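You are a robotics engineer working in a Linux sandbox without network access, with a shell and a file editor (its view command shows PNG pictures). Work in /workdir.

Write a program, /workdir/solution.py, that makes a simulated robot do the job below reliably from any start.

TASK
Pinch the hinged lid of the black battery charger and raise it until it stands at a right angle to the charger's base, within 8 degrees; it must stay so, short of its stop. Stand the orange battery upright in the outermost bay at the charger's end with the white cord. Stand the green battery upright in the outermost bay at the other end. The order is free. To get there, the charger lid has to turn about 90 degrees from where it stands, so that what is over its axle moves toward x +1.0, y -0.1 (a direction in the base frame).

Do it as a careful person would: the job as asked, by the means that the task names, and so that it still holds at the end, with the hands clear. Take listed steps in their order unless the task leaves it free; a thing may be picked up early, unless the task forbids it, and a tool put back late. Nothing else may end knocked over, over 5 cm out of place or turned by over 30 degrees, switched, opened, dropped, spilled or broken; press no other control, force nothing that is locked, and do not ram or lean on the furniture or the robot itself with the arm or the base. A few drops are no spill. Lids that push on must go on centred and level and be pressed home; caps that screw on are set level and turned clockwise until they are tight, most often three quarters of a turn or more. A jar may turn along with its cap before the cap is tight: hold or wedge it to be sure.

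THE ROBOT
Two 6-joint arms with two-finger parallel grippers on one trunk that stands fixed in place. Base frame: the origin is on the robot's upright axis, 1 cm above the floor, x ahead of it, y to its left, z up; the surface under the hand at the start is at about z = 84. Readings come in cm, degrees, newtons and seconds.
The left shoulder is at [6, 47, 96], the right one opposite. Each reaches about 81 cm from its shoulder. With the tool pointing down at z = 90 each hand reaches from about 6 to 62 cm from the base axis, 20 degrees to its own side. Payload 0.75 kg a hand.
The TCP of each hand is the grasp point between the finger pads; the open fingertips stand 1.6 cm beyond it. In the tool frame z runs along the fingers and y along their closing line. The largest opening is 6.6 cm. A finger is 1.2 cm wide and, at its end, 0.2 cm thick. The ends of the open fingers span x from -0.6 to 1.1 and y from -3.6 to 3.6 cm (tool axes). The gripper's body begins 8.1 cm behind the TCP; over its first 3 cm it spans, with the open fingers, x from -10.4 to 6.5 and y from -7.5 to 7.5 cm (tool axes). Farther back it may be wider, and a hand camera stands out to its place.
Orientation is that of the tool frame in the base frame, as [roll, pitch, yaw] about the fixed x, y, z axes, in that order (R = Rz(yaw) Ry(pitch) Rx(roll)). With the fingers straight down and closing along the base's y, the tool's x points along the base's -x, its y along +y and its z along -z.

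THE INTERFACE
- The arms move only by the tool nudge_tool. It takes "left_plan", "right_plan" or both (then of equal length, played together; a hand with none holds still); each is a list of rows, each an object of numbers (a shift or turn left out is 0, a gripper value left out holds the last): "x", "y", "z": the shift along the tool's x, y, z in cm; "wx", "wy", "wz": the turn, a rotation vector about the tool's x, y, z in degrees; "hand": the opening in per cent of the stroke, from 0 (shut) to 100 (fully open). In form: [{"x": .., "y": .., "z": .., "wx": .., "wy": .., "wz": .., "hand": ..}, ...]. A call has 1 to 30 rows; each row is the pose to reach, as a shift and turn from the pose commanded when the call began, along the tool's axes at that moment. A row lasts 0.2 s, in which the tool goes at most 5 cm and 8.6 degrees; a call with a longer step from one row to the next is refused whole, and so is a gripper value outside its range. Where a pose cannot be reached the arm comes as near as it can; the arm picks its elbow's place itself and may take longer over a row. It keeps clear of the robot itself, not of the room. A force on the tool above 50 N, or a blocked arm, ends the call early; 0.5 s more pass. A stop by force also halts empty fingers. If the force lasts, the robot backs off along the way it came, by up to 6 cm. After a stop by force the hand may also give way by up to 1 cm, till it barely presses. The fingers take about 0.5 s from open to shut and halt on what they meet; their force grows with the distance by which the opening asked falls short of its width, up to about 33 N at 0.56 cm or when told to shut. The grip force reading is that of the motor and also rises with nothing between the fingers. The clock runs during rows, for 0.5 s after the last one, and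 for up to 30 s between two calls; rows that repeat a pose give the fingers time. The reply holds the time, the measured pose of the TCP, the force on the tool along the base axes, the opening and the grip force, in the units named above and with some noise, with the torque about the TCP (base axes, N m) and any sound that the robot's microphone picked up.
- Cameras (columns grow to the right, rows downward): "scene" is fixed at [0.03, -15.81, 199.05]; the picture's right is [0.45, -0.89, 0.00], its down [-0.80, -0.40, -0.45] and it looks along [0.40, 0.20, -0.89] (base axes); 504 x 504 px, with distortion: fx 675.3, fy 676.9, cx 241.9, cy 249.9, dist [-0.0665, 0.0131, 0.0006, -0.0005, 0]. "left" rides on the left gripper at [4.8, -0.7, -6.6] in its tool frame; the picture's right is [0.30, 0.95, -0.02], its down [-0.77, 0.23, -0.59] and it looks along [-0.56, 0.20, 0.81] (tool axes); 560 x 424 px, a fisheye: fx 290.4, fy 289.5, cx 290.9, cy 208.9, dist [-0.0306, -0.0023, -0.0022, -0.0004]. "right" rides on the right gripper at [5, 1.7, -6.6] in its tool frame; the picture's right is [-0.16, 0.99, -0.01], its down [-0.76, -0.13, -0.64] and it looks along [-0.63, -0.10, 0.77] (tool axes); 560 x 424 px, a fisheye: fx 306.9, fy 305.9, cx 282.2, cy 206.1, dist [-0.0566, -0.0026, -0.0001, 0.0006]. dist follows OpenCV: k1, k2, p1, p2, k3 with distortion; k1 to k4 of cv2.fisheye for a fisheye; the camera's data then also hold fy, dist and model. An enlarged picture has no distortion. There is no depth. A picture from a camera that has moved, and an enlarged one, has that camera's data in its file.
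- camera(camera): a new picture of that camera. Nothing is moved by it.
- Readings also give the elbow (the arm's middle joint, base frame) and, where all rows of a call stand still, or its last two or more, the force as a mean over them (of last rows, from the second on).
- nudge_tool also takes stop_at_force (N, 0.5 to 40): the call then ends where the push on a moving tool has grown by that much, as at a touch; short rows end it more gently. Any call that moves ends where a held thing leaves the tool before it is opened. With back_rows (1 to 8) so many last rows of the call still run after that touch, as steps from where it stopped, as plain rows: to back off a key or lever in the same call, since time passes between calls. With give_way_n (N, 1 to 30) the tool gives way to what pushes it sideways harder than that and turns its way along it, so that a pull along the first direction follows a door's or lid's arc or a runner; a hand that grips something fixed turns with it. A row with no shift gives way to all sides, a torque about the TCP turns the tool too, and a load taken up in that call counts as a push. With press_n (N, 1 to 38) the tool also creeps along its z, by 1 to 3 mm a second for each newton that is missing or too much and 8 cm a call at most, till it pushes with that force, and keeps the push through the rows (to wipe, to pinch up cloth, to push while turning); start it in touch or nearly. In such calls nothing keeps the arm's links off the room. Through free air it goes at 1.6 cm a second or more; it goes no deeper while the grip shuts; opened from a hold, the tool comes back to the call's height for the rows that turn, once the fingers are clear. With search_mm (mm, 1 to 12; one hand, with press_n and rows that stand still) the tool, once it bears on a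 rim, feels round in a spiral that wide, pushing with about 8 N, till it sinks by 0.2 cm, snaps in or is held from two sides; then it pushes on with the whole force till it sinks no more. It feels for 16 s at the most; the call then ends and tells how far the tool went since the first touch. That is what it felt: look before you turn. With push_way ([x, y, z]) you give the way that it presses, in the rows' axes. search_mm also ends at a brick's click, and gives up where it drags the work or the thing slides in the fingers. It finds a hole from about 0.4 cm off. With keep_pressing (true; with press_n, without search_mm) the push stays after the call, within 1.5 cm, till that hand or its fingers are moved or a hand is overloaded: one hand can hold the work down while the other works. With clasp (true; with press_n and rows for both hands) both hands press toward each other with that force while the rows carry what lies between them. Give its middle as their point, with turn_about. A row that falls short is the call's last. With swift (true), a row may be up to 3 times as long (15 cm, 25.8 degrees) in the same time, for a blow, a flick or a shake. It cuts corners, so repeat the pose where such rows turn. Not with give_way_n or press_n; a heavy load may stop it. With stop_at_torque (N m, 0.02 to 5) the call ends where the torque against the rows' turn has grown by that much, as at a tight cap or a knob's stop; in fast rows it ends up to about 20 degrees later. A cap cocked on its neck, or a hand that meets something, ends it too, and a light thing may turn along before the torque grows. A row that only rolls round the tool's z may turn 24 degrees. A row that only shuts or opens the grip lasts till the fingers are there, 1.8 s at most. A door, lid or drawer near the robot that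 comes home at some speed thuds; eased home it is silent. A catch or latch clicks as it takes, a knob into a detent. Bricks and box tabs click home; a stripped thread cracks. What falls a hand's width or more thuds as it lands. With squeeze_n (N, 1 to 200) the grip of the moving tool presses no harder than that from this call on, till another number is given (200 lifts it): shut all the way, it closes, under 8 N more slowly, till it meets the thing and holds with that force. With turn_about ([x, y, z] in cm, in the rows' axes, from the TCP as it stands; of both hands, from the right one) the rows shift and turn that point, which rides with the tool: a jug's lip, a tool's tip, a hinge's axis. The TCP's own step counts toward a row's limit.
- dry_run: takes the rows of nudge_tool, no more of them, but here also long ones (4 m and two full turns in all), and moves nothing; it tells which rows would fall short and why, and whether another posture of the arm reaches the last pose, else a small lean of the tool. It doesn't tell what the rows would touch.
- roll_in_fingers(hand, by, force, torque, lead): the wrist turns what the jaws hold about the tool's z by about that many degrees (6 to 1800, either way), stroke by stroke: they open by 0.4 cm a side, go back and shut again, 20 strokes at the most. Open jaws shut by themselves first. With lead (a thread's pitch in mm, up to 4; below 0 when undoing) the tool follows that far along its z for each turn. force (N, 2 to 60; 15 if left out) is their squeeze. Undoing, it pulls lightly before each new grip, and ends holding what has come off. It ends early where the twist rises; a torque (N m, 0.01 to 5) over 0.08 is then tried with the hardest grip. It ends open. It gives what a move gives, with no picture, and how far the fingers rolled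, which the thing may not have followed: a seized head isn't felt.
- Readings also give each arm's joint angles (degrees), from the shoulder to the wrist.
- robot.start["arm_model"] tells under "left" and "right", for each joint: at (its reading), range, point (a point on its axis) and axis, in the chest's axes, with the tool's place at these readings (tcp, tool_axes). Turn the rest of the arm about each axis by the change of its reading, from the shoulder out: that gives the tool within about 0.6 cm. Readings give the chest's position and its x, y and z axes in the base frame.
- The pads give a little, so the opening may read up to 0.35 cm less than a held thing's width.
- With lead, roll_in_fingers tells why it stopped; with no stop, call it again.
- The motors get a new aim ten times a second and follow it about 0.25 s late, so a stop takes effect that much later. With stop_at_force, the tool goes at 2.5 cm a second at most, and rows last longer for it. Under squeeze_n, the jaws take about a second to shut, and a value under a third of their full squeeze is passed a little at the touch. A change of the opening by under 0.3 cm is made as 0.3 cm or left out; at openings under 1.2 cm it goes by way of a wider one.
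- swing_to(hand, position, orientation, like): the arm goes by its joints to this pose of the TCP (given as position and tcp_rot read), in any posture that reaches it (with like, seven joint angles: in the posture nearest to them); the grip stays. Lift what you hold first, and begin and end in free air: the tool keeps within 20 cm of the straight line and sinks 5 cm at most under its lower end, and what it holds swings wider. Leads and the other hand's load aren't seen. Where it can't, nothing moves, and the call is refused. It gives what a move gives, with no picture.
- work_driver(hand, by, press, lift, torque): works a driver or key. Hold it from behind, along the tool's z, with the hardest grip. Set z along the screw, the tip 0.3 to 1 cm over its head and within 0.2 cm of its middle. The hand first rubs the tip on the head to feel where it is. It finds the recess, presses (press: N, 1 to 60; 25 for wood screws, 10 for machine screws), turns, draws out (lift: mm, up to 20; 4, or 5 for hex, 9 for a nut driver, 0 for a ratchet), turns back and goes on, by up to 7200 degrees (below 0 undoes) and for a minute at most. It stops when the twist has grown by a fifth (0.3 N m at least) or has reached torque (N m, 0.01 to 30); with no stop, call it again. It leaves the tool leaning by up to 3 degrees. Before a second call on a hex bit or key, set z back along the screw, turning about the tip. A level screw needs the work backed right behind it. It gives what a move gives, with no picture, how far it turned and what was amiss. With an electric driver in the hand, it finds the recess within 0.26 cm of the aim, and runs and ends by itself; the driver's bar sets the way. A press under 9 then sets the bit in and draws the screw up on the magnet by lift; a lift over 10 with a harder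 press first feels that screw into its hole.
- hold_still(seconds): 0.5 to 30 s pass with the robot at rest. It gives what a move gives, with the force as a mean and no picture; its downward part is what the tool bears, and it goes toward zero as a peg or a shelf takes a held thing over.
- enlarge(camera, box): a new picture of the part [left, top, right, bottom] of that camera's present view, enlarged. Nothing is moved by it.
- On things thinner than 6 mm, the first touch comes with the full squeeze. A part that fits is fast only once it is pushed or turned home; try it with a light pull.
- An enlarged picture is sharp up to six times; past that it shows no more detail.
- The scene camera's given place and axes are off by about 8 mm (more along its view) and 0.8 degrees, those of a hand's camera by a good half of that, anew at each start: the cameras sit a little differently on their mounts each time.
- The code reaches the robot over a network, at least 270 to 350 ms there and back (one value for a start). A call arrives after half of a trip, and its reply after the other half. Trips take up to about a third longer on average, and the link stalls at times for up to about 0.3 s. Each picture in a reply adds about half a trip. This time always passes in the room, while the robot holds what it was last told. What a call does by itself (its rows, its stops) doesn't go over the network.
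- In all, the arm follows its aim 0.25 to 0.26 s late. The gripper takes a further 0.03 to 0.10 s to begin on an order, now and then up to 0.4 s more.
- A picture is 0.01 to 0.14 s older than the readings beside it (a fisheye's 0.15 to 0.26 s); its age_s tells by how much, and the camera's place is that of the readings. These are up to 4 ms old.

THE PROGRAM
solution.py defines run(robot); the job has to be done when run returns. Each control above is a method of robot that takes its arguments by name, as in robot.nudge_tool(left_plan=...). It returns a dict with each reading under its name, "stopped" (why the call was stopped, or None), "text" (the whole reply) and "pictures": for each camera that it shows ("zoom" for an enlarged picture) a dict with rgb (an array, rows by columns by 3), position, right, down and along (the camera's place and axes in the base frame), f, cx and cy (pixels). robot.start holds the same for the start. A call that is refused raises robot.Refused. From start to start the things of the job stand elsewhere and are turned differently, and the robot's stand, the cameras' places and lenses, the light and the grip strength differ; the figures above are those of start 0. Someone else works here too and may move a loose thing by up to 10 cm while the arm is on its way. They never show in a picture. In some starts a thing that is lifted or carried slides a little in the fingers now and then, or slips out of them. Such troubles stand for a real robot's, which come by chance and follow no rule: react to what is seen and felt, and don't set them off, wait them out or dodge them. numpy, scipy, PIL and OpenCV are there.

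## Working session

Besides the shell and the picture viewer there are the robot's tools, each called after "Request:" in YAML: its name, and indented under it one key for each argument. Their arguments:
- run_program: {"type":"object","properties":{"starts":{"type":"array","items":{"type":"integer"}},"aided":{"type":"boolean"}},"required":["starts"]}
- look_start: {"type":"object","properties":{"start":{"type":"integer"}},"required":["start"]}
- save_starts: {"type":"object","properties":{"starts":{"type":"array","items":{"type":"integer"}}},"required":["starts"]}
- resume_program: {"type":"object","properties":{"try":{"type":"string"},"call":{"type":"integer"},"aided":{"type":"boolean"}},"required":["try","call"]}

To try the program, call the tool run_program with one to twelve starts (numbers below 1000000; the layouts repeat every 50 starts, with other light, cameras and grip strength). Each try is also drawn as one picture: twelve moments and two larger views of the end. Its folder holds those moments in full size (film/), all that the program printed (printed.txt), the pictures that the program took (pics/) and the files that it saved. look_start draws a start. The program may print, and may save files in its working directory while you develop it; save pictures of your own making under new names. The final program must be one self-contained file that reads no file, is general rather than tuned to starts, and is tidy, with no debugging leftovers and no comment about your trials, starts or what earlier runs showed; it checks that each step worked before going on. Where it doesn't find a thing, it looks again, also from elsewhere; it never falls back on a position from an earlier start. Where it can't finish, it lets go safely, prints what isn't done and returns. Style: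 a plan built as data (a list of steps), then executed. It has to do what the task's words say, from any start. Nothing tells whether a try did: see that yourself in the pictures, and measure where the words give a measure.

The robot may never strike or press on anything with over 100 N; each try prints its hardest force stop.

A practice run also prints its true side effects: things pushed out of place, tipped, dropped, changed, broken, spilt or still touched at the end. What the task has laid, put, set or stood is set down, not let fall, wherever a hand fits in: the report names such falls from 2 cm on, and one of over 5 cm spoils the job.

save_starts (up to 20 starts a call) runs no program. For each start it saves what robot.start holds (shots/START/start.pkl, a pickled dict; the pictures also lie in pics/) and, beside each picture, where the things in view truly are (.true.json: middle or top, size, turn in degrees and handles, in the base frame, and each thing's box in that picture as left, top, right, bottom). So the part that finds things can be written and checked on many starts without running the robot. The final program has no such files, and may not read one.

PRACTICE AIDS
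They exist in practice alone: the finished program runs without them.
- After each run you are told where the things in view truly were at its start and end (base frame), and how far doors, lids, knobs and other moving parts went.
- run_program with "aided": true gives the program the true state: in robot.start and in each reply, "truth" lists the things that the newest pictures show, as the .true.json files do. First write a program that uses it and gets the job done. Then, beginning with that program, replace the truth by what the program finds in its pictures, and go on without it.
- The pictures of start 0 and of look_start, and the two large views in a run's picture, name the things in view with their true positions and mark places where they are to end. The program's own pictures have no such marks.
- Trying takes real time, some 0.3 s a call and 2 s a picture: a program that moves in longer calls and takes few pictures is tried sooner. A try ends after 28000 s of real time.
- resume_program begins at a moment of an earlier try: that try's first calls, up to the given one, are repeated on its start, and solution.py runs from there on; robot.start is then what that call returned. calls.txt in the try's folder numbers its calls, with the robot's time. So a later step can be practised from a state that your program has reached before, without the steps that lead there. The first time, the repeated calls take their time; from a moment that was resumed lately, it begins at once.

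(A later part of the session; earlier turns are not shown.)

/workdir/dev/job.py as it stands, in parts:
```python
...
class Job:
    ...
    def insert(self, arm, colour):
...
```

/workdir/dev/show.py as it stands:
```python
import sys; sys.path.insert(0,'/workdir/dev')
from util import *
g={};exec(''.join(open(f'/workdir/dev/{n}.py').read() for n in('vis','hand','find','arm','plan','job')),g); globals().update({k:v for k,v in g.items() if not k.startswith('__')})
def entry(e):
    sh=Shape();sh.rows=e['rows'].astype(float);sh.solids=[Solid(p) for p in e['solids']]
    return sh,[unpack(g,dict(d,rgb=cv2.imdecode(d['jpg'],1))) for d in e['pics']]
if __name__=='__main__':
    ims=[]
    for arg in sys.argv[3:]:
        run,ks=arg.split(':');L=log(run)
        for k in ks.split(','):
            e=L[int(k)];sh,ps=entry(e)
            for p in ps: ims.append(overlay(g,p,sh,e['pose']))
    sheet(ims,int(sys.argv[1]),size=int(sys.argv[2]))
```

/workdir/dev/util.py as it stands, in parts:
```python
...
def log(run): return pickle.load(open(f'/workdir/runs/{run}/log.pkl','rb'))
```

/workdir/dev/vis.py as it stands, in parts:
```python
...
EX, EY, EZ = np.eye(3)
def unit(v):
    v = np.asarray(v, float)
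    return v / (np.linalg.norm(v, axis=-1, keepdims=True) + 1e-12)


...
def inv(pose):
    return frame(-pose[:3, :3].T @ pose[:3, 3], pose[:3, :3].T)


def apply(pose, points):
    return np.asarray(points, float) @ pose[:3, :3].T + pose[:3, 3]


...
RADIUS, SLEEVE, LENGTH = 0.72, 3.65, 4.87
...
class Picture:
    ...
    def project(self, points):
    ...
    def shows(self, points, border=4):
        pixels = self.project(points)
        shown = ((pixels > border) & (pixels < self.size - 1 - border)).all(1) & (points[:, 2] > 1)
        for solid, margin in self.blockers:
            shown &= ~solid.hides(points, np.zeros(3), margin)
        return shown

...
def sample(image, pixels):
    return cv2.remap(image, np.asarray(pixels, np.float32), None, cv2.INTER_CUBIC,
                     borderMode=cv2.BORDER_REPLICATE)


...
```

Request:
run_program:
  starts: [21,10,3,8,17,20,0,15]

```text
start 21: the program ran to its end; ended at 276 s after 160 calls; force stops 0; side effects: none; picture: runs/012_start21/film.png
truly, at the start (base frame, cm): charger lid middle [55.7, -3.1, 93.0], turned to -0.0 degrees (shut 0.0, open 100.0); rechargeable battery middle [51.7, 15.0, 88.3], turned 113.0 degrees; first charger bay top [54.5, 0.4, 87.0], turned -86.0 degrees; rechargeable battery middle [46.1, -24.0, 88.3], turned 97.0 degrees; fourth charger bay top [55.0, -6.8, 87.0], turned -86.0 degrees; battery charger middle [54.7, -3.2, 89.2], turned -86.0 degrees; battery charger cord middle [58.1, -7.6, 89.1]; battery charger plug middle [61.3, -12.8, 87.9], turned -86.0 degrees; torch crank middle [67.7, -9.1, 92.3], turned to 0.0 degrees (shut 0.0, open 360.0)
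truly, at the end (base frame, cm): charger lid middle [58.6, -3.0, 95.8], turned to 90.1 degrees (shut 0.0, open 100.0); rechargeable battery middle [54.6, 0.5, 89.5], turned 94.0 degrees; first charger bay top [54.6, 0.4, 87.0], turned -86.0 degrees; rechargeable battery middle [55.0, -6.9, 89.5], turned 103.0 degrees; fourth charger bay top [55.1, -6.8, 87.0], turned -86.0 degrees; fourth charger contact middle [58.1, -6.6, 96.7], slid to -0.0 (shut 0.0, open 0.4); third charger contact middle [58.0, -4.2, 96.7], slid to -0.0 (shut 0.0, open 0.4); battery charger plug middle [61.6, -13.0, 87.9], turned -87.0 degrees; battery charger cord middle [58.3, -7.7, 88.9]; second charger contact middle [57.8, -1.8, 96.7], slid to -0.0 (shut 0.0, open 0.4); battery charger middle [54.9, -3.2, 89.2], turned -86.0 degrees; first charger contact middle [57.7, 0.6, 96.7], slid to -0.0 (shut 0.0, open 0.4)
truly, parts that move: charger lid turns from 0 (shut) to 100 (open) degrees: -0 at the start, -0 to 90.6 on the way, 90.1 at the end; torch crank turns from 0 (shut) to 360 (open) degrees: 0 at the start, 0 to 0 on the way, 0 at the end; torch switch slides from 0 (shut) to 8 (open) mm: 0 at the start, 0 to 0 on the way, 0 at the end; soap flaker crank turns from 0 (shut) to 360 (open) degrees: 0 at the start, 0 to 0 on the way, 0 at the end; stain spray trigger turns from 0 (shut) to 18 (open) degrees: -0 at the start, -0 to -0 on the way, -0 at the end; first charger contact slides from 0 (shut) to 4 (open) mm: -0 at the start, -0 to -0 on the way, -0 at the end; second charger contact slides from 0 (shut) to 4 (open) mm: -0 at the start, -0 to -0 on the way, -0 at the end; third charger contact slides from 0 (shut) to 4 (open) mm: -0 at the start, -0 to -0 on the way, -0 at the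 end
lid 90.6 {'orange', 'green'} wall 657

start 10: the program ran to its end; ended at 363 s after 225 calls; force stops 0; side effects: none; picture: runs/012_start10/film.png
truly, at the start (base frame, cm): charger lid middle [47.1, 1.7, 92.6], turned to -0.0 degrees (shut 0.0, open 100.0); rechargeable battery middle [45.8, 10.1, 87.9], turned 106.0 degrees; first charger bay top [46.4, 5.4, 86.6], turned -94.0 degrees; rechargeable battery middle [30.7, -20.9, 87.9], turned 5.0 degrees; fourth charger bay top [45.9, -1.8, 86.6], turned -94.0 degrees; battery charger cord middle [48.7, -2.5, 89.0]; battery charger middle [46.2, 1.8, 88.8], turned -94.0 degrees; battery charger plug middle [49.7, -8.4, 87.5], turned -106.0 degrees; torch crank middle [59.1, -8.9, 91.9], turned to 0.0 degrees (shut 0.0, open 360.0); torch switch middle [63.0, -13.4, 90.2], slid to 0.0 (shut 0.0, open 0.8); dynamo torch middle [62.0, -10.8, 87.9], turned -69.0 degrees; soap flaker crank middle [58.9, -37.1, 95.2], turned to 0.0 degrees (shut 0.0, open 360.0)
truly, at the end (base frame, cm): charger lid middle [50.0, 1.6, 95.4], turned to 89.0 degrees (shut 0.0, open 100.0); rechargeable battery middle [46.5, 5.4, 89.1], turned 92.0 degrees; first charger bay top [46.5, 5.4, 86.6], turned -93.0 degrees; rechargeable battery middle [46.1, -1.8, 89.1], turned -18.0 degrees; fourth charger bay top [46.1, -1.8, 86.6], turned -93.0 degrees; soap flaker crank middle [58.9, -37.1, 95.2], turned to 0.0 degrees (shut 0.0, open 360.0); first charger contact middle [49.4, 5.2, 96.3], slid to -0.0 (shut 0.0, open 0.4); battery charger plug middle [51.5, -8.9, 87.5], turned -99.0 degrees; second charger contact middle [49.3, 2.8, 96.3], slid to -0.0 (shut 0.0, open 0.4); fourth charger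 contact middle [49.0, -2.0, 96.3], slid to -0.0 (shut 0.0, open 0.4); third charger contact middle [49.2, 0.4, 96.3], slid to -0.0 (shut 0.0, open 0.4); battery charger cord middle [48.9, -3.1, 88.2]; battery charger middle [46.3, 1.8, 88.8], turned -93.0 degrees; torch crank middle [59.1, -8.9, 91.9], turned to 0.0 degrees (shut 0.0, open 360.0); torch switch middle [63.0, -13.4, 90.2], slid to 0.0 (shut 0.0, open 0.8); flake drawer middle [66.7, -37.7, 88.1], slid to 0.0 (shut 0.0, open 8.0)
truly, parts that move: charger lid turns from 0 (shut) to 100 (open) degrees: -0 at the start, -0 to 89.1 on the way, 89 at the end; torch crank turns from 0 (shut) to 360 (open) degrees: 0 at the start, 0 to 0 on the way, 0 at the end; torch switch slides from 0 (shut) to 8 (open) mm: 0 at the start, 0 to 0 on the way, 0 at the end; soap flaker crank turns from 0 (shut) to 360 (open) degrees: 0 at the start, 0 to 0 on the way, 0 at the end; flake drawer slides from 0 (shut) to 80 (open) mm: 0 at the start, 0 to 0 on the way, 0 at the end; fourth charger contact slides from 0 (shut) to 4 (open) mm: -0 at the start, -0 to -0 on the way, -0 at the end; third charger contact slides from 0 (shut) to 4 (open) mm: -0 at the start, -0 to -0 on the way, -0 at the end; second charger contact slides from 0 (shut) to 4 (open) mm: -0 at the start, -0 to -0 on the way, -0 at the end
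lid 89.6 {'green', 'orange'} wall 910

start 3: the program ran to its end; ended at 429 s after 282 calls; force stops 0; side effects: none; picture: runs/012_start3/film.png
truly, at the start (base frame, cm): charger lid middle [43.9, 7.9, 91.6], turned to -0.0 degrees (shut 0.0, open 100.0); rechargeable battery middle [27.9, 27.8, 86.9], turned 108.0 degrees; first charger bay top [42.9, 11.5, 85.6], turned -88.0 degrees; rechargeable battery middle [31.0, 6.3, 86.9], turned 163.0 degrees; fourth charger bay top [43.1, 4.3, 85.6], turned -88.0 degrees; battery charger cord middle [46.2, 3.3, 87.7]; battery charger middle [43.0, 7.9, 87.8], turned -88.0 degrees; battery charger plug middle [49.1, -2.0, 86.6], turned -89.0 degrees; torch crank middle [59.6, -5.9, 90.9], turned to 0.0 degrees (shut 0.0, open 360.0); linen napkin middle [62.6, 21.4, 84.5], its own corners [[48.4, 32.6, 84.5], [51.5, 7.3, 84.5], [76.7, 10.5, 84.5], [73.6, 35.3, 84.5]], 98% lying open; torch switch middle [62.6, -11.0, 89.2], slid to 0.0 (shut 0.0, open 0.8); dynamo torch middle [62.1, -8.2, 86.9], turned -79.0 degrees; soap flaker crank middle [59.2, -29.7, 94.2], turned to 0.0 degrees (shut 0.0, open 360.0)
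truly, at the end (base frame, cm): charger lid middle [46.9, 8.0, 94.4], turned to 93.0 degrees (shut 0.0, open 100.0); rechargeable battery middle [42.9, 11.6, 88.1], turned 127.0 degrees; first charger bay top [43.0, 11.5, 85.6], turned -89.0 degrees; rechargeable battery middle [43.0, 4.4, 88.1], turned -176.0 degrees; fourth charger bay top [43.0, 4.3, 85.6], turned -89.0 degrees; first charger contact middle [46.2, 11.6, 95.4], slid to -0.0 (shut 0.0, open 0.4); second charger contact middle [46.2, 9.2, 95.4], slid to -0.0 (shut 0.0, open 0.4); third charger contact middle [46.2, 6.8, 95.4], slid to -0.0 (shut 0.0, open 0.4); soap flaker crank middle [59.2, -29.7, 94.2], turned to 0.0 degrees (shut 0.0, open 360.0); fourth charger contact middle [46.3, 4.4, 95.4], slid to -0.0 (shut 0.0, open 0.4); battery charger middle [43.0, 7.9, 87.8], turned -89.0 degrees; battery charger cord middle [46.2, 3.3, 87.7]; battery charger plug middle [49.1, -2.0, 86.6], turned -89.0 degrees; linen napkin middle [62.6, 21.4, 84.5], its own corners [[48.4, 32.6, 84.5], [51.5, 7.3, 84.5], [76.7, 10.5, 84.5], [73.6, 35.3, 84.5]], 98% lying open; torch crank middle [59.6, -5.9, 90.9], turned to 0.0 degrees (shut 0.0, open 360.0); torch switch middle [62.6, -11.0, 89.2], slid to 0.0 (shut 0.0, open 0.8)
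truly, parts that move: charger lid turns from 0 (shut) to 100 (open) degrees: -0 at the start, -0 to 93 on the way, 93 at the end; torch crank turns from 0 (shut) to 360 (open) degrees: 0 at the start, 0 to 0 on the way, 0 at the end; torch switch slides from 0 (shut) to 8 (open) mm: 0 at the start, 0 to 0 on the way, 0 at the end; soap flaker crank turns from 0 (shut) to 360 (open) degrees: 0 at the start, 0 to 0 on the way, 0 at the end; flake drawer slides from 0 (shut) to 80 (open) mm: 0 at the start, 0 to 0 on the way, 0 at the end; stain spray trigger turns from 0 (shut) to 18 (open) degrees: -0 at the start, -0 to -0 on the way, -0 at the end; first charger contact slides from 0 (shut) to 4 (open) mm: -0 at the start, -0 to -0 on the way, -0 at the end; second charger contact slides from 0 (shut) to 4 (open) mm: -0 at the start, -0 to -0 on the way, -0 at the end
Trouble: the left arm was stopped: stopped in row 7 (left hand): the held thing left the tool; the commanded pose is now the measured one
lid 92.3 {'green', 'orange'} wall 969

start 8: the program ran to its end; ended at 323 s after 203 calls; force stops 0; side effects: none; picture: runs/012_start8/film.png
truly, at the start (base frame, cm): charger lid middle [47.7, 1.9, 91.8], turned to -0.0 degrees (shut 0.0, open 100.0); rechargeable battery middle [36.9, 18.6, 87.1], turned -128.0 degrees; first charger bay top [47.0, 5.6, 85.8], turned -95.0 degrees; rechargeable battery middle [39.7, -19.5, 87.1], turned -96.0 degrees; battery charger middle [46.7, 2.0, 88.0], turned -95.0 degrees; battery charger cord middle [49.4, -2.8, 88.6]; battery charger plug middle [50.3, -8.3, 86.6], turned -100.0 degrees; torch switch middle [56.9, -16.7, 89.4], slid to 0.0 (shut 0.0, open 0.8); torch crank middle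 [60.4, -11.8, 91.1], turned to 0.0 degrees (shut 0.0, open 360.0); dynamo torch middle [59.3, -15.1, 87.1], turned -146.0 degrees; soap flaker crank middle [59.2, -37.1, 94.4], turned to 0.0 degrees (shut 0.0, open 360.0)
truly, at the end (base frame, cm): charger lid middle [50.5, 1.7, 94.6], turned to 88.7 degrees (shut 0.0, open 100.0); rechargeable battery middle [47.1, 5.7, 88.3], turned -121.0 degrees; first charger bay top [47.2, 5.6, 85.8], turned -96.0 degrees; rechargeable battery middle [46.4, -1.5, 88.3], turned -73.0 degrees; fourth charger bay top [46.5, -1.5, 85.8], turned -96.0 degrees; soap flaker crank middle [59.2, -37.1, 94.4], turned to 0.0 degrees (shut 0.0, open 360.0); first charger contact middle [50.1, 5.3, 95.5], slid to -0.0 (shut 0.0, open 0.4); torch switch middle [56.9, -16.7, 89.4], slid to 0.0 (shut 0.0, open 0.8); second charger contact middle [49.9, 2.9, 95.5], slid to -0.0 (shut 0.0, open 0.4); fourth charger contact middle [49.4, -1.8, 95.5], slid to -0.0 (shut 0.0, open 0.4); battery charger plug middle [52.1, -8.1, 86.7], turned -90.0 degrees; third charger contact middle [49.6, 0.6, 95.5], slid to -0.0 (shut 0.0, open 0.4); dynamo torch middle [59.3, -15.1, 87.1], turned -146.0 degrees; battery charger cord middle [49.4, -3.0, 87.6]; battery charger middle [46.8, 2.0, 88.0], turned -96.0 degrees; torch crank middle [60.4, -11.8, 91.1], turned to 0.0 degrees (shut 0.0, open 360.0)
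truly, parts that move: charger lid turns from 0 (shut) to 100 (open) degrees: -0 at the start, -0 to 88.8 on the way, 88.7 at the end; torch switch slides from 0 (shut) to 8 (open) mm: 0 at the start, 0 to 0 on the way, 0 at the end; torch crank turns from 0 (shut) to 360 (open) degrees: 0 at the start, 0 to 0 on the way, 0 at the end; soap flaker crank turns from 0 (shut) to 360 (open) degrees: 0 at the start, 0 to 0 on the way, 0 at the end; flake drawer slides from 0 (shut) to 80 (open) mm: 0 at the start, 0 to 0 on the way, 0 at the end; stain spray trigger turns from 0 (shut) to 18 (open) degrees: -0 at the start, -0 to -0 on the way, -0 at the end; first charger contact slides from 0 (shut) to 4 (open) mm: -0 at the start, -0 to -0 on the way, -0 at the end; second charger contact slides from 0 (shut) to 4 (open) mm: -0 at the start, -0 to -0 on the way, -0 at the end
lid 88.9 {'orange', 'green'} wall 762

start 17: the program ran to its end; ended at 394 s after 227 calls; force stops 1, the hardest at 57 N; side effects: none; picture: runs/012_start17/film.png
truly, at the start (base frame, cm): charger lid middle [49.7, -4.3, 91.7], turned to -0.0 degrees (shut 0.0, open 100.0); rechargeable battery middle [37.0, 14.7, 87.0], turned 111.0 degrees; first charger bay top [49.0, -0.6, 85.7], turned -95.0 degrees; rechargeable battery middle [41.6, -17.1, 87.0], turned -119.0 degrees; fourth charger bay top [48.5, -7.8, 85.7], turned -95.0 degrees; battery charger cord middle [51.5, -8.6, 88.4]; battery charger plug middle [52.5, -13.9, 86.5], turned -98.0 degrees; battery charger middle [48.8, -4.2, 87.9], turned -95.0 degrees; torch crank middle [62.6, -14.5, 91.0], turned to 0.0 degrees (shut 0.0, open 360.0); torch switch middle [64.2, -20.2, 89.3], slid to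 0.0 (shut 0.0, open 0.8); dynamo torch middle [64.4, -17.4, 87.0], turned -94.0 degrees; soap flaker crank middle [61.2, -43.2, 94.3], turned to 0.0 degrees (shut 0.0, open 360.0)
truly, at the end (base frame, cm): charger lid middle [52.5, -4.5, 94.5], turned to 91.2 degrees (shut 0.0, open 100.0); rechargeable battery middle [48.8, -0.6, 88.2], turned 114.0 degrees; first charger bay top [48.9, -0.7, 85.7], turned -93.0 degrees; rechargeable battery middle [48.4, -8.0, 88.2], turned -132.0 degrees; fourth charger bay top [48.5, -7.9, 85.7], turned -93.0 degrees; fourth charger contact middle [51.6, -8.0, 95.4], slid to -0.0 (shut 0.0, open 0.4); battery charger plug middle [54.2, -15.2, 86.5], turned -99.0 degrees; soap flaker crank middle [61.2, -43.2, 94.3], turned to 0.0 degrees (shut 0.0, open 360.0); third charger contact middle [51.7, -5.7, 95.4], slid to -0.0 (shut 0.0, open 0.4); battery charger cord middle [51.4, -9.2, 87.1]; second charger contact middle [51.8, -3.3, 95.4], slid to -0.0 (shut 0.0, open 0.4); battery charger middle [48.7, -4.3, 87.9], turned -93.0 degrees; first charger contact middle [52.0, -0.9, 95.4], slid to -0.0 (shut 0.0, open 0.4); torch switch middle [64.2, -20.2, 89.3], slid to 0.0 (shut 0.0, open 0.8); torch crank middle [62.6, -14.5, 91.0], turned to 0.0 degrees (shut 0.0, open 360.0); dynamo torch middle [64.4, -17.4, 87.0], turned -94.0 degrees
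truly, parts that move: charger lid turns from 0 (shut) to 100 (open) degrees: -0 at the start, -0 to 91.3 on the way, 91.2 at the end; torch crank turns from 0 (shut) to 360 (open) degrees: 0 at the start, 0 to 0 on the way, 0 at the end; torch switch slides from 0 (shut) to 8 (open) mm: 0 at the start, 0 to 0 on the way, 0 at the end; soap flaker crank turns from 0 (shut) to 360 (open) degrees: 0 at the start, 0 to 0 on the way, 0 at the end; grater drum turns from 0 (shut) to 360 (open) degrees: 0 at the start, 0 to 0 on the way, 0 at the end; flake drawer slides from 0 (shut) to 80 (open) mm: 0 at the start, 0 to 0 on the way, 0 at the end; fourth charger contact slides from 0 (shut) to 4 (open) mm: -0 at the start, -0 to -0 on the way, -0 at the end; third charger contact slides from 0 (shut) to 4 (open) mm: -0 at the start, -0 to -0 on the way, -0 at the end
Trouble: the right arm was stopped: stopped in row 3 (right hand): the force on the tool passed its limit at 57 N (the readings are from after the stop); the commanded pose is now the measured one
lid 91.2 {'orange', 'green'} wall 1043

start 20: the program ran to its end; ended at 348 s after 214 calls; force stops 0; side effects: none; picture: runs/012_start20/film.png
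truly, at the start (base frame, cm): charger lid middle [45.9, 4.1, 93.0], turned to -0.0 degrees (shut 0.0, open 100.0); rechargeable battery middle [31.0, 21.0, 88.3], turned -26.0 degrees; first charger bay top [45.1, 7.7, 87.0], turned -93.0 degrees; rechargeable battery middle [39.4, -16.8, 88.3], turned -170.0 degrees; fourth charger bay top [44.8, 0.6, 87.0], turned -93.0 degrees; battery charger middle [45.0, 4.2, 89.2], turned -93.0 degrees; battery charger plug middle [45.3, -6.4, 88.0], turned -126.0 degrees; battery charger cord middle [47.0, 0.3, 89.6]; torch crank middle [58.7, -7.7, 92.2], turned to 0.0 degrees (shut 0.0, open 360.0); linen napkin middle [65.5, 16.2, 85.9], its own corners [[52.2, 28.4, 85.8], [53.4, 2.9, 85.8], [78.8, 4.3, 85.8], [77.4, 29.3, 85.8]], 98% lying open; torch switch middle [63.8, -10.8, 90.6], slid to 0.0 (shut 0.0, open 0.8); dynamo torch middle [62.0, -8.6, 88.3], turned -52.0 degrees; soap flaker crank middle [58.5, -34.5, 95.6], turned to 0.0 degrees (shut 0.0, open 360.0)
truly, at the end (base frame, cm): charger lid middle [49.0, 3.2, 95.8], turned to 89.0 degrees (shut 0.0, open 100.0); rechargeable battery middle [45.4, 6.9, 89.5], turned -17.0 degrees; first charger bay top [45.5, 6.9, 87.0], turned -92.0 degrees; rechargeable battery middle [45.2, -0.2, 89.5], turned -168.0 degrees; fourth charger bay top [45.2, -0.2, 87.0], turned -92.0 degrees; soap flaker crank middle [58.5, -34.5, 95.6], turned to 0.0 degrees (shut 0.0, open 360.0); first charger contact middle [48.4, 6.9, 96.7], slid to -0.0 (shut 0.0, open 0.4); second charger contact middle [48.3, 4.5, 96.7], slid to -0.0 (shut 0.0, open 0.4); battery charger plug middle [50.4, -8.5, 88.1], turned -88.0 degrees; third charger contact middle [48.3, 2.1, 96.7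], slid to -0.0 (shut 0.0, open 0.4); fourth charger contact middle [48.2, -0.3, 96.7], slid to -0.0 (shut 0.0, open 0.4); battery charger middle [45.3, 3.3, 89.2], turned -92.0 degrees; battery charger cord middle [48.4, -1.6, 89.4]; torch crank middle [58.7, -7.7, 92.2], turned to 0.0 degrees (shut 0.0, open 360.0); flake drawer middle [66.3, -34.9, 88.5], slid to 0.0 (shut 0.0, open 8.0)
truly, parts that move: charger lid turns from 0 (shut) to 100 (open) degrees: -0 at the start, -0 to 89.2 on the way, 89 at the end; torch crank turns from 0 (shut) to 360 (open) degrees: 0 at the start, 0 to 0 on the way, 0 at the end; torch switch slides from 0 (shut) to 8 (open) mm: 0 at the start, 0 to 0 on the way, 0 at the end; soap flaker crank turns from 0 (shut) to 360 (open) degrees: 0 at the start, 0 to 0 on the way, 0 at the end; flake drawer slides from 0 (shut) to 80 (open) mm: 0 at the start, 0 to 0 on the way, 0 at the end; second charger contact slides from 0 (shut) to 4 (open) mm: -0 at the start, -0 to -0 on the way, -0 at the end; stain spray trigger turns from 0 (shut) to 18 (open) degrees: -0 at the start, -0 to -0 on the way, -0 at the end; first charger contact slides from 0 (shut) to 4 (open) mm: -0 at the start, -0 to -0 on the way, -0 at the end
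Trouble: the green battery is not where it was
lid 89.7 {'orange', 'green'} wall 853

start 0: the program ran to its end; ended at 307 s after 182 calls; force stops 0; side effects: none; picture: runs/012_start0/film.png
truly, at the start (base frame, cm): charger lid middle [54.2, 0.9, 91.2], turned to -0.0 degrees (shut 0.0, open 100.0); rechargeable battery middle [46.3, 15.4, 86.6], turned -33.0 degrees; first charger bay top [53.5, 4.6, 85.2], turned -96.0 degrees; rechargeable battery middle [50.1, -15.2, 86.6], turned -171.0 degrees; fourth charger bay top [52.8, -2.6, 85.2], turned -96.0 degrees; battery charger cord middle [55.8, -4.0, 87.3]; battery charger middle [53.2, 1.0, 87.5], turned -96.0 degrees; battery charger plug middle [58.1, -9.6, 86.2], turned -96.0 degrees; torch switch middle [59.6, -18.7, 88.9], slid to 0.0 (shut 0.0, open 0.8); torch crank middle [62.5, -13.5, 90.5], turned to 0.0 degrees (shut 0.0, open 360.0); dynamo torch middle [61.8, -16.8, 86.5], turned -139.0 degrees
truly, at the end (base frame, cm): charger lid middle [57.0, 0.6, 94.0], turned to 90.4 degrees (shut 0.0, open 100.0); rechargeable battery middle [53.7, 4.6, 87.8], turned -28.0 degrees; first charger bay top [53.6, 4.5, 85.2], turned -96.0 degrees; rechargeable battery middle [52.8, -2.6, 87.8], turned -173.0 degrees; fourth charger bay top [52.9, -2.6, 85.2], turned -96.0 degrees; torch switch middle [59.6, -18.7, 88.9], slid to 0.0 (shut 0.0, open 0.8); soap flaker crank middle [64.7, -38.4, 93.8], turned to 0.0 degrees (shut 0.0, open 360.0); fourth charger contact middle [55.9, -2.9, 95.0], slid to -0.0 (shut 0.0, open 0.4); dynamo torch middle [61.8, -16.8, 86.5], turned -139.0 degrees; first charger contact middle [56.7, 4.2, 95.0], slid to -0.0 (shut 0.0, open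 0.4); battery charger plug middle [58.3, -9.7, 86.2], turned -96.0 degrees; torch crank middle [62.5, -13.5, 90.5], turned to 0.0 degrees (shut 0.0, open 360.0); second charger contact middle [56.4, 1.8, 95.0], slid to -0.0 (shut 0.0, open 0.4); third charger contact middle [56.2, -0.5, 95.0], slid to -0.0 (shut 0.0, open 0.4); battery charger cord middle [55.9, -4.1, 87.2]
truly, parts that move: charger lid turns from 0 (shut) to 100 (open) degrees: -0 at the start, -0 to 90.5 on the way, 90.4 at the end; torch switch slides from 0 (shut) to 8 (open) mm: 0 at the start, 0 to 0 on the way, 0 at the end; torch crank turns from 0 (shut) to 360 (open) degrees: 0 at the start, 0 to 0 on the way, 0 at the end; soap flaker crank turns from 0 (shut) to 360 (open) degrees: 0 at the start, 0 to 0 on the way, 0 at the end; third charger contact slides from 0 (shut) to 4 (open) mm: -0 at the start, -0 to -0 on the way, -0 at the end; first charger contact slides from 0 (shut) to 4 (open) mm: -0 at the start, -0 to -0 on the way, -0 at the end; fourth charger contact slides from 0 (shut) to 4 (open) mm: -0 at the start, -0 to -0 on the way, -0 at the end; second charger contact slides from 0 (shut) to 4 (open) mm: -0 at the start, -0 to -0 on the way, -0 at the end
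lid 90.8 {'green', 'orange'} wall 689

start 15: the program ran to its end; ended at 502 s after 328 calls; force stops 0; side effects: none; picture: runs/012_start15/film.png
truly, at the start (base frame, cm): charger lid middle [42.6, 2.3, 93.0], turned to -0.0 degrees (shut 0.0, open 100.0); rechargeable battery middle [32.3, 26.0, 88.4], turned 140.0 degrees; first charger bay top [41.6, 5.9, 87.0], turned -90.0 degrees; rechargeable battery middle [34.8, -1.7, 88.4], turned 102.0 degrees; battery charger cord middle [44.7, -2.3, 89.1]; battery charger middle [41.6, 2.3, 89.3], turned -90.0 degrees; battery charger plug middle [47.5, -7.7, 88.0], turned -90.0 degrees; torch crank middle [55.9, -6.0, 92.3], turned to 0.0 degrees (shut 0.0, open 360.0); torch switch middle [60.0, -10.3, 90.7], slid to 0.0 (shut 0.0, open 0.8); dynamo torch middle [58.9, -7.7, 88.3], turned -66.0 degrees; soap flaker crank middle [57.0, -35.7, 95.6], turned to 0.0 degrees (shut 0.0, open 360.0)
truly, at the end (base frame, cm): charger lid middle [45.3, 2.8, 95.8], turned to 91.4 degrees (shut 0.0, open 100.0); rechargeable battery middle [41.7, 6.6, 89.6], turned 132.0 degrees; first charger bay top [41.7, 6.6, 87.0], turned -93.0 degrees; rechargeable battery middle [41.3, -0.6, 89.6], turned 89.0 degrees; fourth charger bay top [41.4, -0.6, 87.0], turned -93.0 degrees; soap flaker crank middle [57.0, -35.7, 95.6], turned to 0.0 degrees (shut 0.0, open 360.0); first charger contact middle [44.8, 6.4, 96.8], slid to -0.0 (shut 0.0, open 0.4); second charger contact middle [44.7, 4.0, 96.8], slid to -0.0 (shut 0.0, open 0.4); third charger contact middle [44.6, 1.6, 96.8], slid to -0.0 (shut 0.0, open 0.4); battery charger plug middle [47.4, -7.1, 88.0], turned -91.0 degrees; fourth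 charger contact middle [44.5, -0.8, 96.8], slid to -0.0 (shut 0.0, open 0.4); battery charger middle [41.5, 3.0, 89.3], turned -93.0 degrees; battery charger cord middle [44.4, -1.9, 88.8]; torch crank middle [55.9, -6.0, 92.3], turned to 0.0 degrees (shut 0.0, open 360.0); flake drawer middle [64.8, -35.7, 88.6], slid to 0.0 (shut 0.0, open 8.0); torch switch middle [60.0, -10.3, 90.7], slid to 0.0 (shut 0.0, open 0.8)
truly, parts that move: charger lid turns from 0 (shut) to 100 (open) degrees: -0 at the start, -0 to 91.5 on the way, 91.4 at the end; torch crank turns from 0 (shut) to 360 (open) degrees: 0 at the start, 0 to 0 on the way, 0 at the end; torch switch slides from 0 (shut) to 8 (open) mm: 0 at the start, 0 to 0 on the way, 0 at the end; soap flaker crank turns from 0 (shut) to 360 (open) degrees: 0 at the start, 0 to 0 on the way, 0 at the end; flake drawer slides from 0 (shut) to 80 (open) mm: 0 at the start, 0 to 0 on the way, 0 at the end; first charger contact slides from 0 (shut) to 4 (open) mm: -0 at the start, -0 to -0 on the way, -0 at the end; fourth charger contact slides from 0 (shut) to 4 (open) mm: -0 at the start, -0 to -0 on the way, -0 at the end; stain spray trigger turns from 0 (shut) to 18 (open) degrees: -0 at the start, -0 to -0 on the way, -0 at the end
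lid 90.8 {'orange', 'green'} wall 1222
```

```bash
cd /workdir; f(){ grep -v 'fit#\|  sight' runs/$1/trace.txt | cut -c1-${2:-170}; }; echo 17; f 012_start17 250; grep -n 'force' runs/012_start17/calls.txt | head -3
```

```text
17
SURVEY t 12.4 [48.74 -4.25 85.  ] yaw -4.1 lid -0.1 set() cord -1 [(array([-0.36, -0.23,  0.39]), array([-2. , -0.3,  0.8])), (array([ 0.32, -0.62,  0.17]), array([ 4. ,  0.3, -0.3]))]
FOUND orange (array([ -5.84, -13.36,  -0.09]), array([0., 0., 1.]))
FOUND green (array([-13.2 ,  17.98,  -0.2 ]), array([0., 0., 1.]))
SURVEY t 101.7 [48.74 -4.25 85.  ] yaw -4.1 lid 91.2 set() cord -1 [(array([-0.31, -0.16,  0.24]), array([-1.9, -0.6,  0.8])), (array([ 0.42, -0.51,  0.6 ]), array([ 3.8,  1.1, -0. ]))]
FOUND orange (array([ -5.91, -13.34,  -0.06]), array([0., 0., 1.]))
PICKED right 1.26 [ 35.  24. 101.  23.  27. -33.]
 MEASURE t 138.5 orange h 1.21 miss [69.16  4.08] mm tilt 2.2 held [0.26 0.03 0.49] [-0.45  0.   -0.89] 1.22 []
 MEASURE t 146.9 orange h 0.86 miss [20.37 -2.  ] mm tilt 0.5 held [0.24 0.02 0.53] [-0.45  0.   -0.89] 1.22 []
  creep 0.7 True 27 0.0,0.6,8.0 -0.4,0.4,7.2 -0.4,0.4,7.2 -0.4,0.4,7.2 -1.3,-0.2,6.8 -1.3,-0.2,6.8 -1.3,-0.2,6.9 -1.3,-0.2,6.9 0.4,-0.8,5.7 0.4,-0.8,5.7 0.6,-0.6,5.3 0.6,-0.6,5.3 0.6,-0.6,5.3 1.0,-0.3,4.5 0.9,-0.3,4.4 0.6,0.1,4.4 0.6,0.1,4.4 0.6,0.1,
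 MEASURE t 187.6 orange h 0.37 miss [0.3  0.15] mm tilt 1.6 held [ 0.19 -0.01  0.63] [-0.48 -0.   -0.88] 1.22 []
  creep -0.35 True 29 0.4,0.1,3.7 0.5,-0.2,2.4 0.5,-0.2,2.4 0.5,-0.2,2.4 0.5,-0.2,2.4 0.5,-0.2,2.4 0.5,-0.2,2.4 0.5,-0.2,2.4 0.5,-0.1,2.4 0.5,-0.1,2.4 0.5,-0.1,2.4 -0.2,0.5,2.3 -0.2,0.5,2.3 -0.2,0.5,2.3 -0.2,0.4,2.5 -0.2,0.4,2.5 -0.6,-0.1,2.4 -0.6,-0
 MEASURE t 229.1 orange h -0.32 miss [ 0.79 -0.01] mm tilt 0.9 held [ 0.19 -0.03  0.62] [-0.47 -0.01 -0.88] 1.22 []
 MEASURE t 233.8 orange h -1.80 miss [-1.35 -0.64] mm tilt 2.3 held [0.19 0.01 0.65] [-0.49  0.01 -0.87] 1.22 []
SURVEY t 247.4 [48.74 -4.25 85.  ] yaw -4.1 lid 91.2 {'orange'} cord -1 [(array([0.04, 0.18, 0.28]), array([-1.3, -0.4,  1.8])), (array([ 0.21, -0.24,  0.52]), array([4.1, 1.4, 0.6]))]
FOUND green (array([ 7.41, -3.78,  0.48]), array([-0.08, -1.  ,  0.  ]))
TROUBLE t 265.4 the right arm was stopped: stopped in row 3 (right hand): the force on the tool passed its limit at 57 N (the readings are from after the stop); the commanded pose is now the measured one
SURVEY t 282.0 [48.74 -4.25 85.  ] yaw -4.1 lid 91.1 {'orange'} cord -1 [(array([0.04, 0.19, 0.33]), array([-1.5, -0.3,  1.6])), (array([ 0.11, -0.28, -0.04]), array([4. , 0.6, 0.4]))]
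FOUND green (array([-13.12,  18.15,  -0.05]), array([0., 0., 1.]))
PICKED left 1.22 [-45.  21. 106.  -5.  24.   4.]
 MEASURE t 314.7 green h 1.03 miss [ 66.82 -15.03] mm tilt 1.0 held [0.23 0.04 0.93] [-0.51 -0.01 -0.86] 1.22 []
 MEASURE t 322.5 green h 0.91 miss [20.43 -0.33] mm tilt 0.1 held [0.29 0.05 0.78] [-0.49  0.   -0.87] 1.22 []
  creep 0.7 True 18 -0.4,-0.1,6.2 -0.4,-0.0,6.2 -0.4,-0.0,6.2 -0.4,-0.0,6.2 -0.4,-0.0,6.2 -0.4,-0.0,6.2 -0.7,0.3,6.4 -0.7,0.3,6.4 -0.5,0.4,4.7 -0.5,0.4,4.7 -0.3,0.6,4.6 0.8,-0.1,2.0 0.8,-0.1,2.0 0.8,-0.1,2.0 1.0,-0.3,1.9 1.0,-0.3,1.9 0.9,-0.3,1.9 -0.
 MEASURE t 351.1 green h 0.39 miss [-0.52 -0.14] mm tilt 0.3 held [0.28 0.05 0.79] [-0.5   0.   -0.86] 1.22 []
  creep -0.35 True 9 -0.5,-0.1,3.9 -1.2,0.5,3.9 -1.2,0.5,3.9 -0.6,-0.4,1.0 -0.6,-0.4,1.0 -0.3,-0.3,-0.1 0.2,0.7,0.2 0.2,0.8,-0.3 0.6,0.3,-4.2
 MEASURE t 365.8 green h -0.41 miss [0.96 0.08] mm tilt 0.8 held [0.28 0.05 0.77] [-0.51  0.   -0.86] 1.22 []
 MEASURE t 370.5 green h -1.79 miss [-0.53  0.29] mm tilt 1.7 held [0.29 0.04 0.75] [-0.52 -0.   -0.86] 1.22 []
SURVEY t 384.9 [48.74 -4.25 85.  ] yaw -4.1 lid 91.2 {'orange', 'green'} cord -1 [(array([0.2 , 0.34, 0.26]), array([-1.2, -0.5,  2.1])), (array([0.33, 0.09, 0.83]), array([4.2, 1.7, 1.1]))]
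```

```bash
cd /workdir && f(){ grep -v 'fit#\|  sight' runs/$1/trace.txt | cut -c1-${2:-170}; }; echo 3; f 012_start3 150; echo 20; grep -B6 -A1 TROUBLE runs/012_start20/trace.txt; grep FOUND runs/012_start20/trace.txt
```

```text
3
SURVEY t 11.6 [42.75  7.28 85.  ] yaw 1.9 lid -0.1 set() cord -1 [(array([-1.1 , -0.9 ,  0.94]), array([ 0.5, -1.7, -2. ])), (array([-1.24, -0.1 ,  0.
FOUND orange (array([-12.16,  -1.18,  -0.18]), array([0., 0., 1.]))
FOUND green (array([-14.71,  20.49,  -0.03]), array([0., 0., 1.]))
SURVEY t 95.1 [42.75  7.28 85.  ] yaw 1.9 lid 91.8 set() cord -1 [(array([-1.26, -1.06,  0.69]), array([ 0.3, -2.1, -2.6])), (array([-1.14, -0.33,  0.
FOUND orange (array([-12.34,  -1.53,  -0.28]), array([0., 0., 1.]))
PICKED left 1.24 [-58.  27.  98.  -1.  27.   5.]
 MEASURE t 129.4 orange h 1.52 miss [ 63.55 -12.81] mm tilt 1.5 held [0.33 0.08 0.57] [-0.5   0.02 -0.86] 1.24 []
 MEASURE t 137.1 orange h 0.98 miss [21.37 -0.08] mm tilt 0.8 held [0.33 0.08 0.58] [-0.5   0.01 -0.87] 1.24 []
  creep 0.7 True 49 -1.2,0.1,8.9 -1.2,0.1,8.9 -1.2,0.1,8.9 -0.9,0.3,8.9 -0.8,0.3,8.7 0.1,-0.5,6.6 0.5,-0.0,6.6 0.5,-0.0,6.6 0.5,-0.0,6.6 -0.3,0.9,8.6 
 MEASURE t 201.5 orange h 0.69 miss [-0.01 -0.77] mm tilt 0.9 held [0.34 0.06 0.54] [-0.5   0.01 -0.87] 1.24 []
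  creep 0.7 True 29 0.4,-0.2,7.2 0.4,-0.2,7.2 0.1,0.2,7.4 0.1,0.2,7.4 0.1,0.7,7.6 0.0,0.8,7.6 -0.2,1.2,7.8 -0.4,1.2,7.0 0.5,0.2,4.9 0.5,0.2,4.9 0.5,0.
 MEASURE t 239.9 orange h 0.21 miss [-0.41  0.02] mm tilt 1.2 held [0.44 0.04 0.71] [-0.5  -0.   -0.86] 1.24 []
  creep -0.35 True 16 -0.4,0.0,2.1 -0.4,0.0,2.1 -0.4,0.0,2.1 -0.4,0.0,2.1 -0.4,-0.1,2.1 -0.4,0.0,2.1 -0.4,-0.1,2.1 -0.5,0.0,2.1 0.1,0.1,1.7 0.8,-0.8,-
 MEASURE t 261.6 orange h -0.48 miss [ 0.5  -0.25] mm tilt 2.0 held [0.44 0.01 0.65] [-0.49 -0.01 -0.87] 1.24 []
 MEASURE t 265.9 orange h -1.75 miss [-1.94  1.64] mm tilt 2.0 held [0.43 0.01 0.69] [-0.5  -0.02 -0.87] 1.24 []
SURVEY t 279.8 [42.75  7.28 85.  ] yaw 1.9 lid 92.2 {'orange'} cord -1 [(array([-1.39, -1.35,  0.8 ]), array([-0.1, -1.8, -3.2])), (array([-0.95, -0.5
FOUND green (array([-15.  ,  20.13,  -0.07]), array([0., 0., 1.]))
PICKED left 1.24 [-36.  -4. 136. -21.  22.  38.]
TROUBLE t 311.3 the left arm was stopped: stopped in row 7 (left hand): the held thing left the tool; the commanded pose is now the measured one
SURVEY t 325.8 [42.75  7.28 85.  ] yaw 1.9 lid 92.4 {'orange'} cord -1 [(array([-1.45, -1.33,  0.82]), array([-0.2, -1.9, -3.1])), (array([-0.9 , -0.5
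FOUND green (array([-14.92,  20.2 ,  -0.06]), array([0., 0., 1.]))
PICKED left 1.24 [-36.  -4. 136. -21.  22.  38.]
 MEASURE t 362.6 green h 1.40 miss [ 62.44 -13.89] mm tilt 2.7 held [ 0.47 -0.02  0.54] [-0.49 -0.01 -0.87] 1.24 []
 MEASURE t 370.2 green h 0.86 miss [19.17 -0.36] mm tilt 0.4 held [0.42 0.02 0.7 ] [-0.49 -0.   -0.87] 1.24 []
  creep 0.7 True 10 -0.8,-1.8,7.9 -1.0,-1.6,8.7 -0.1,0.1,8.6 -0.4,0.5,8.3 -0.5,0.8,7.7 -0.7,1.0,7.9 -0.7,1.1,7.9 -0.4,0.6,6.9 -0.4,0.6,6.9 0.1,0.2,5.7
 MEASURE t 386.5 green h 0.32 miss [-0.59 -0.25] mm tilt 1.0 held [0.49 0.05 0.9 ] [-0.5   0.   -0.87] 1.24 []
  creep -0.35 True 11 -0.2,-0.7,2.0 -0.2,-0.7,2.0 -0.4,-0.7,2.0 0.0,-0.2,2.1 0.1,-0.2,2.0 0.5,-0.6,0.1 0.0,-0.1,0.5 -0.0,0.3,-0.1 0.2,0.0,-1.2 0.4,-0.
 MEASURE t 402.3 green h -0.43 miss [ 0.19 -0.01] mm tilt 1.2 held [0.49 0.05 0.92] [-0.5  -0.01 -0.87] 1.24 []
 MEASURE t 406.5 green h -1.72 miss [-1.83  2.06] mm tilt 0.8 held [0.5  0.05 0.92] [-0.5  -0.01 -0.86] 1.24 []
SURVEY t 419.8 [42.75  7.28 85.  ] yaw 1.9 lid 92.3 {'green', 'orange'} cord -1 [(array([-1.34, -1.29,  0.87]), array([-0.1, -1.7, -3. ])), (array([-0
20
   fit#61 n108 [-0.12  0.03 -0.16] [0.2 0.2 0. ] sup 0.49
   fit#62 n108 [-0.32 -0.66  0.17] [ 2.  -1.1  0. ] sup 0.12
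   fit#63 n108 [-0.06 -0.01  0.03] [-0.2  0.1 -0. ] sup 0.03
FOUND green (array([ 10.31, -11.36,   0.84]), array([-0.91, -0.4 ,  0.  ]))
   fit#64 n108 [-0.78 -0.92  0.16] [ 0.4 -0.6  0. ] sup 0.31
   fit#65 n108 [-5.98 -4.94  1.3 ] [-1.6 -5.1  0. ] sup 0.54
TROUBLE t 210.5 the green battery is not where it was
   fit#66 n1452 [0.08 0.03 0.49] [0.4 0.4 0.1] sup 0.63
FOUND orange (array([ -4.69, -21.25,  -0.19]), array([0., 0., 1.]))
FOUND green (array([-14.84,  15.8 ,  -0.05]), array([0., 0., 1.]))
FOUND orange (array([ -5.13, -20.26,  -0.12]), array([0., 0., 1.]))
FOUND green (array([ 10.31, -11.36,   0.84]), array([-0.91, -0.4 ,  0.  ]))
FOUND green (array([-14.96,  17.42,   0.05]), array([0., 0., 1.]))
```

```bash
cd /workdir && grep -B7 'FOUND green (array(\[ 7.41' runs/012_start17/trace.txt; grep -B9 'FOUND green (array(\[ 10.31' runs/012_start20/trace.txt; for s in 21 10 3 8 17 20 0 15; do echo $s $(grep -c 'n108' runs/012_start$s/trace.txt) $(grep PICKED runs/012_start$s/trace.txt | cut -d' ' -f2); done
```

```text
   fit#43 n108 [-0.06 -0.07 -0.07] [ 0.3  0.1 -0. ] sup 0.66
   fit#44 n108 [-0.04  0.05  0.45] [-1.6 -0.5  0. ] sup 0.19
SURVEY t 247.4 [48.74 -4.25 85.  ] yaw -4.1 lid 91.2 {'orange'} cord -1 [(array([0.04, 0.18, 0.28]), array([-1.3, -0.4,  1.8])), (array([ 0.21, -0.24,  0.52]), array([4.1, 1.4, 0.6]))]
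   fit#45 n108 [0.22 0.09 0.09] [-1.4  1.1 -0. ] sup 0.39
   fit#46 n108 [ 0.24 -0.03 -0.11] [-1.2  0.3  0. ] sup 0.47
   fit#47 n108 [ 0.02 -0.32  0.02] [3.1 0.8 0. ] sup 0.36
   fit#48 n108 [-0.11  0.25  0.06] [ 2.7  0.3 -0. ] sup 0.37
FOUND green (array([ 7.41, -3.78,  0.48]), array([-0.08, -1.  ,  0.  ]))
   fit#56 n108 [-0.03  0.09  0.03] [-2.4 -0.9  0. ] sup 0.26
SURVEY t 191.1 [45.    5.32 85.  ] yaw -2.7 lid 90.1 {'orange'} cord -1 [(array([ 0.49,  2.59, -0.67]), array([-3.9,  1.6,  3.9])), (array([-1.24,  1.84, -1.08]), array([-2.9,  1.5,  3.6]))]
   fit#57 n108 [ 0.13 -0.14 -0.3 ] [-0.4 -0.4 -0. ] sup 0.21
   fit#58 n108 [0.1  0.07 0.22] [-2.1 -1.2 -0. ] sup 0.16
   fit#59 n108 [-0.21  0.08 -0.33] [0.6 0.  0. ] sup 0.10
   fit#60 n108 [-0.09 -0.06  0.11] [-0.2  0.5 -0. ] sup 0.42
   fit#61 n108 [-0.12  0.03 -0.16] [0.2 0.2 0. ] sup 0.49
   fit#62 n108 [-0.32 -0.66  0.17] [ 2.  -1.1  0. ] sup 0.12
   fit#63 n108 [-0.06 -0.01  0.03] [-0.2  0.1 -0. ] sup 0.03
FOUND green (array([ 10.31, -11.36,   0.84]), array([-0.91, -0.4 ,  0.  ]))
21 37 right left
10 57 right left
3 51 left left left
8 45 right left
17 41 right left
20 59 right left
0 39 right left
15 51 right left
```

```bash
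cd /workdir && python3 dev/show.py 4 360 012_start17:46 012_start20:57,61,65
```

```text
(no output)
```

View /workdir/pics/a.png

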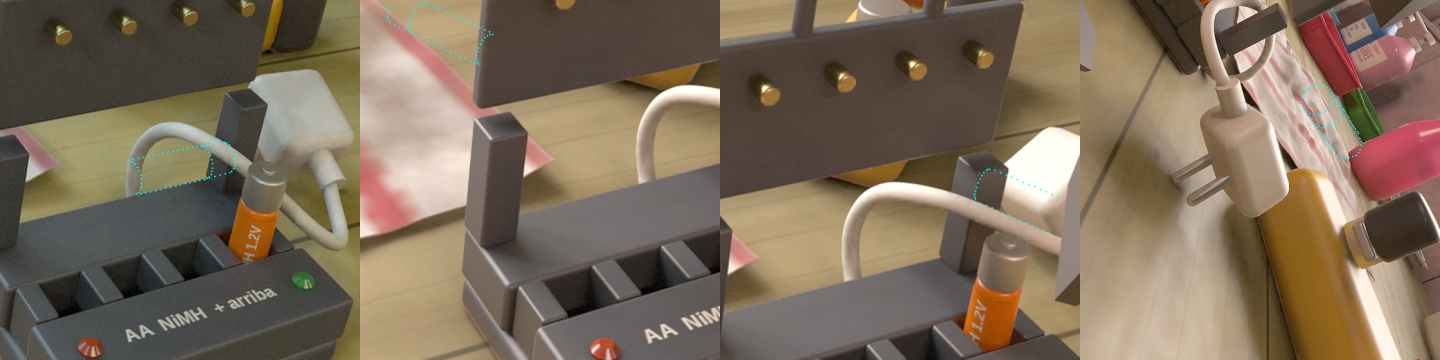

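```bash
cd /workdir && cat > /tmp/a.py <<'E'
import sys,glob,os; sys.path.insert(0,'/workdir/dev')
from show import *
def sleeve(p,b):
    view=inv(p.pose)@b
    pts=apply(view,np.outer(np.linspace(.3,SLEEVE-.3,16),EZ)+RADIUS*unit(inv(view)[:3,3]*[1,1,0]));pts=pts[p.shows(pts)]
    if len(pts)<3: return None
    aside=unit(np.cross(view[:3,2],view[:3,3]));lines=pts+np.multiply.outer([-.4,0,.4],aside)[:,None]
    c=sample(p.log,p.project(lines)).reshape(-1,3);d=np.c_[c[:,1]-c[:,0],c[:,1]-c[:,2]]
    return np.median(d,0),np.exp(np.median(c[:,1]))-12
for r in sorted(glob.glob('runs/012*')+glob.glob('runs/009*')):
    L=log(r[5:]);G=[];O=[];F=[]
    for k,e in enumerate(L):
        if len(e['rows'])==108 and e['sup']>.42:
            sh,ps=entry(e)
            for p in ps:
                s=sleeve(p,e['pose'])
                if s is None: continue
                (O if s[0][0]<-.45 else G if s[0][0]>.12 else F).append((*s[0],k,e['sup']))
    t=np.median(entry(L[2])[1][0].log.reshape(-1,3),0)
    print(r[5:],'table',np.array([t[1]-t[0],t[1]-t[2]]),'G',len(G) and np.percentile(G,[0,50],axis=0)[:,:2].ravel(),'O',np.percentile(O,[100,50],axis=0)[:,0],np.percentile(O,[0,50],axis=0)[:,1],'F',*np.array(F))
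E
python3 /tmp/a.py
```

```text
009_start1 table [-0.16  0.07] G [0.21 0.61 0.3  0.76] O [-0.65 -0.77] [0.8  1.44] F [-0.25  0.4   9.    0.45] [-0.26  0.4  23.    0.44]
009_start2 table [-0.11  0.02] G [0.32 0.71 0.5  0.91] O [-0.62 -0.89] [0.45 1.24] F [-0.15  0.19 42.    0.61]
012_start0 table [-0.16  0.23] G [0.34 0.69 0.45 0.74] O [-0.65 -0.78] [0.42 0.6 ] F [-0.17  0.23  9.    0.53] [-0.27  1.16 10.    0.45] [ 0.03  0.23 12.    0.44] [ 0.03  0.24 13.    0.43] [-0.18  0.24 24.    0.52] [-0.27  1.17 25.    0.44] [ 0.03  0.22 52.    0.48] [ 0.03  0.22 53.    0.53]
012_start10 table [-0.34  0.21] G [0.36 0.81 0.5  0.89] O [-0.8  -0.89] [1.32 1.48] F [-0.06  0.36 22.    0.56] [-0.05  0.37 68.    0.57]
012_start15 table [-0.28  0.38] G [0.16 0.34 0.54 1.01] O [-0.89 -0.98] [1.03 1.28] F [-0.23  0.35  8.    0.47] [-0.22  0.34  9.    0.5 ] [-0.23  0.36 23.    0.49] [-0.14  0.27 57.    0.42] [-0.04  0.24 64.    0.45]
012_start17 table [-0.14  0.55] G [0.35 0.91 0.63 1.04] O [-0.72 -0.93] [1.   1.48] F [-0.25  0.46  9.    0.52] [-0.25  0.48 22.    0.51] [-0.06  0.47 46.    0.47]
012_start20 table [-0.23  0.33] G [0.15 0.8  0.34 0.99] O [-0.84 -0.97] [0.8  1.23] F [-0.35  0.45  8.    0.44] [-0.34  0.45  9.    0.47] [ 0.01  0.78 20.    0.48] [-0.35  0.45 33.    0.44] [-0.19  0.16 60.    0.42] [-0.19  0.16 61.    0.49] [-0.16  0.18 65.    0.54]
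012_start21 table [-0.17  0.44] G [0.28 0.77 0.42 0.82] O [-0.77 -0.86] [1.16 1.35] F [-0.    0.37 12.    0.52] [-0.    0.37 51.    0.51]
012_start3 table [-0.28  0.16] G [0.18 0.6  0.39 0.67] O [-0.71 -0.76] [0.69 0.85] F [-0.22  0.24  9.    0.54] [ 0.08  0.57 13.    0.72] [-0.21  0.25 24.    0.52] [ 0.06  0.55 55.    0.74] [ 0.07  0.57 67.    0.71]
012_start8 table [-0.08  0.11] G [0.25 0.88 0.6  0.98] O [-0.7  -0.83] [1.07 1.47] F [-0.2   0.5  14.    0.52] [-0.21  0.51 32.    0.53]
```

```bash
cd /workdir && python3 dev/show.py 6 240 012_start3:13,55,67,9 012_start20:20,8 012_start0:12,10,9 012_start10:22 012_start21:12 009_start2:42
```

```text
(no output)
```

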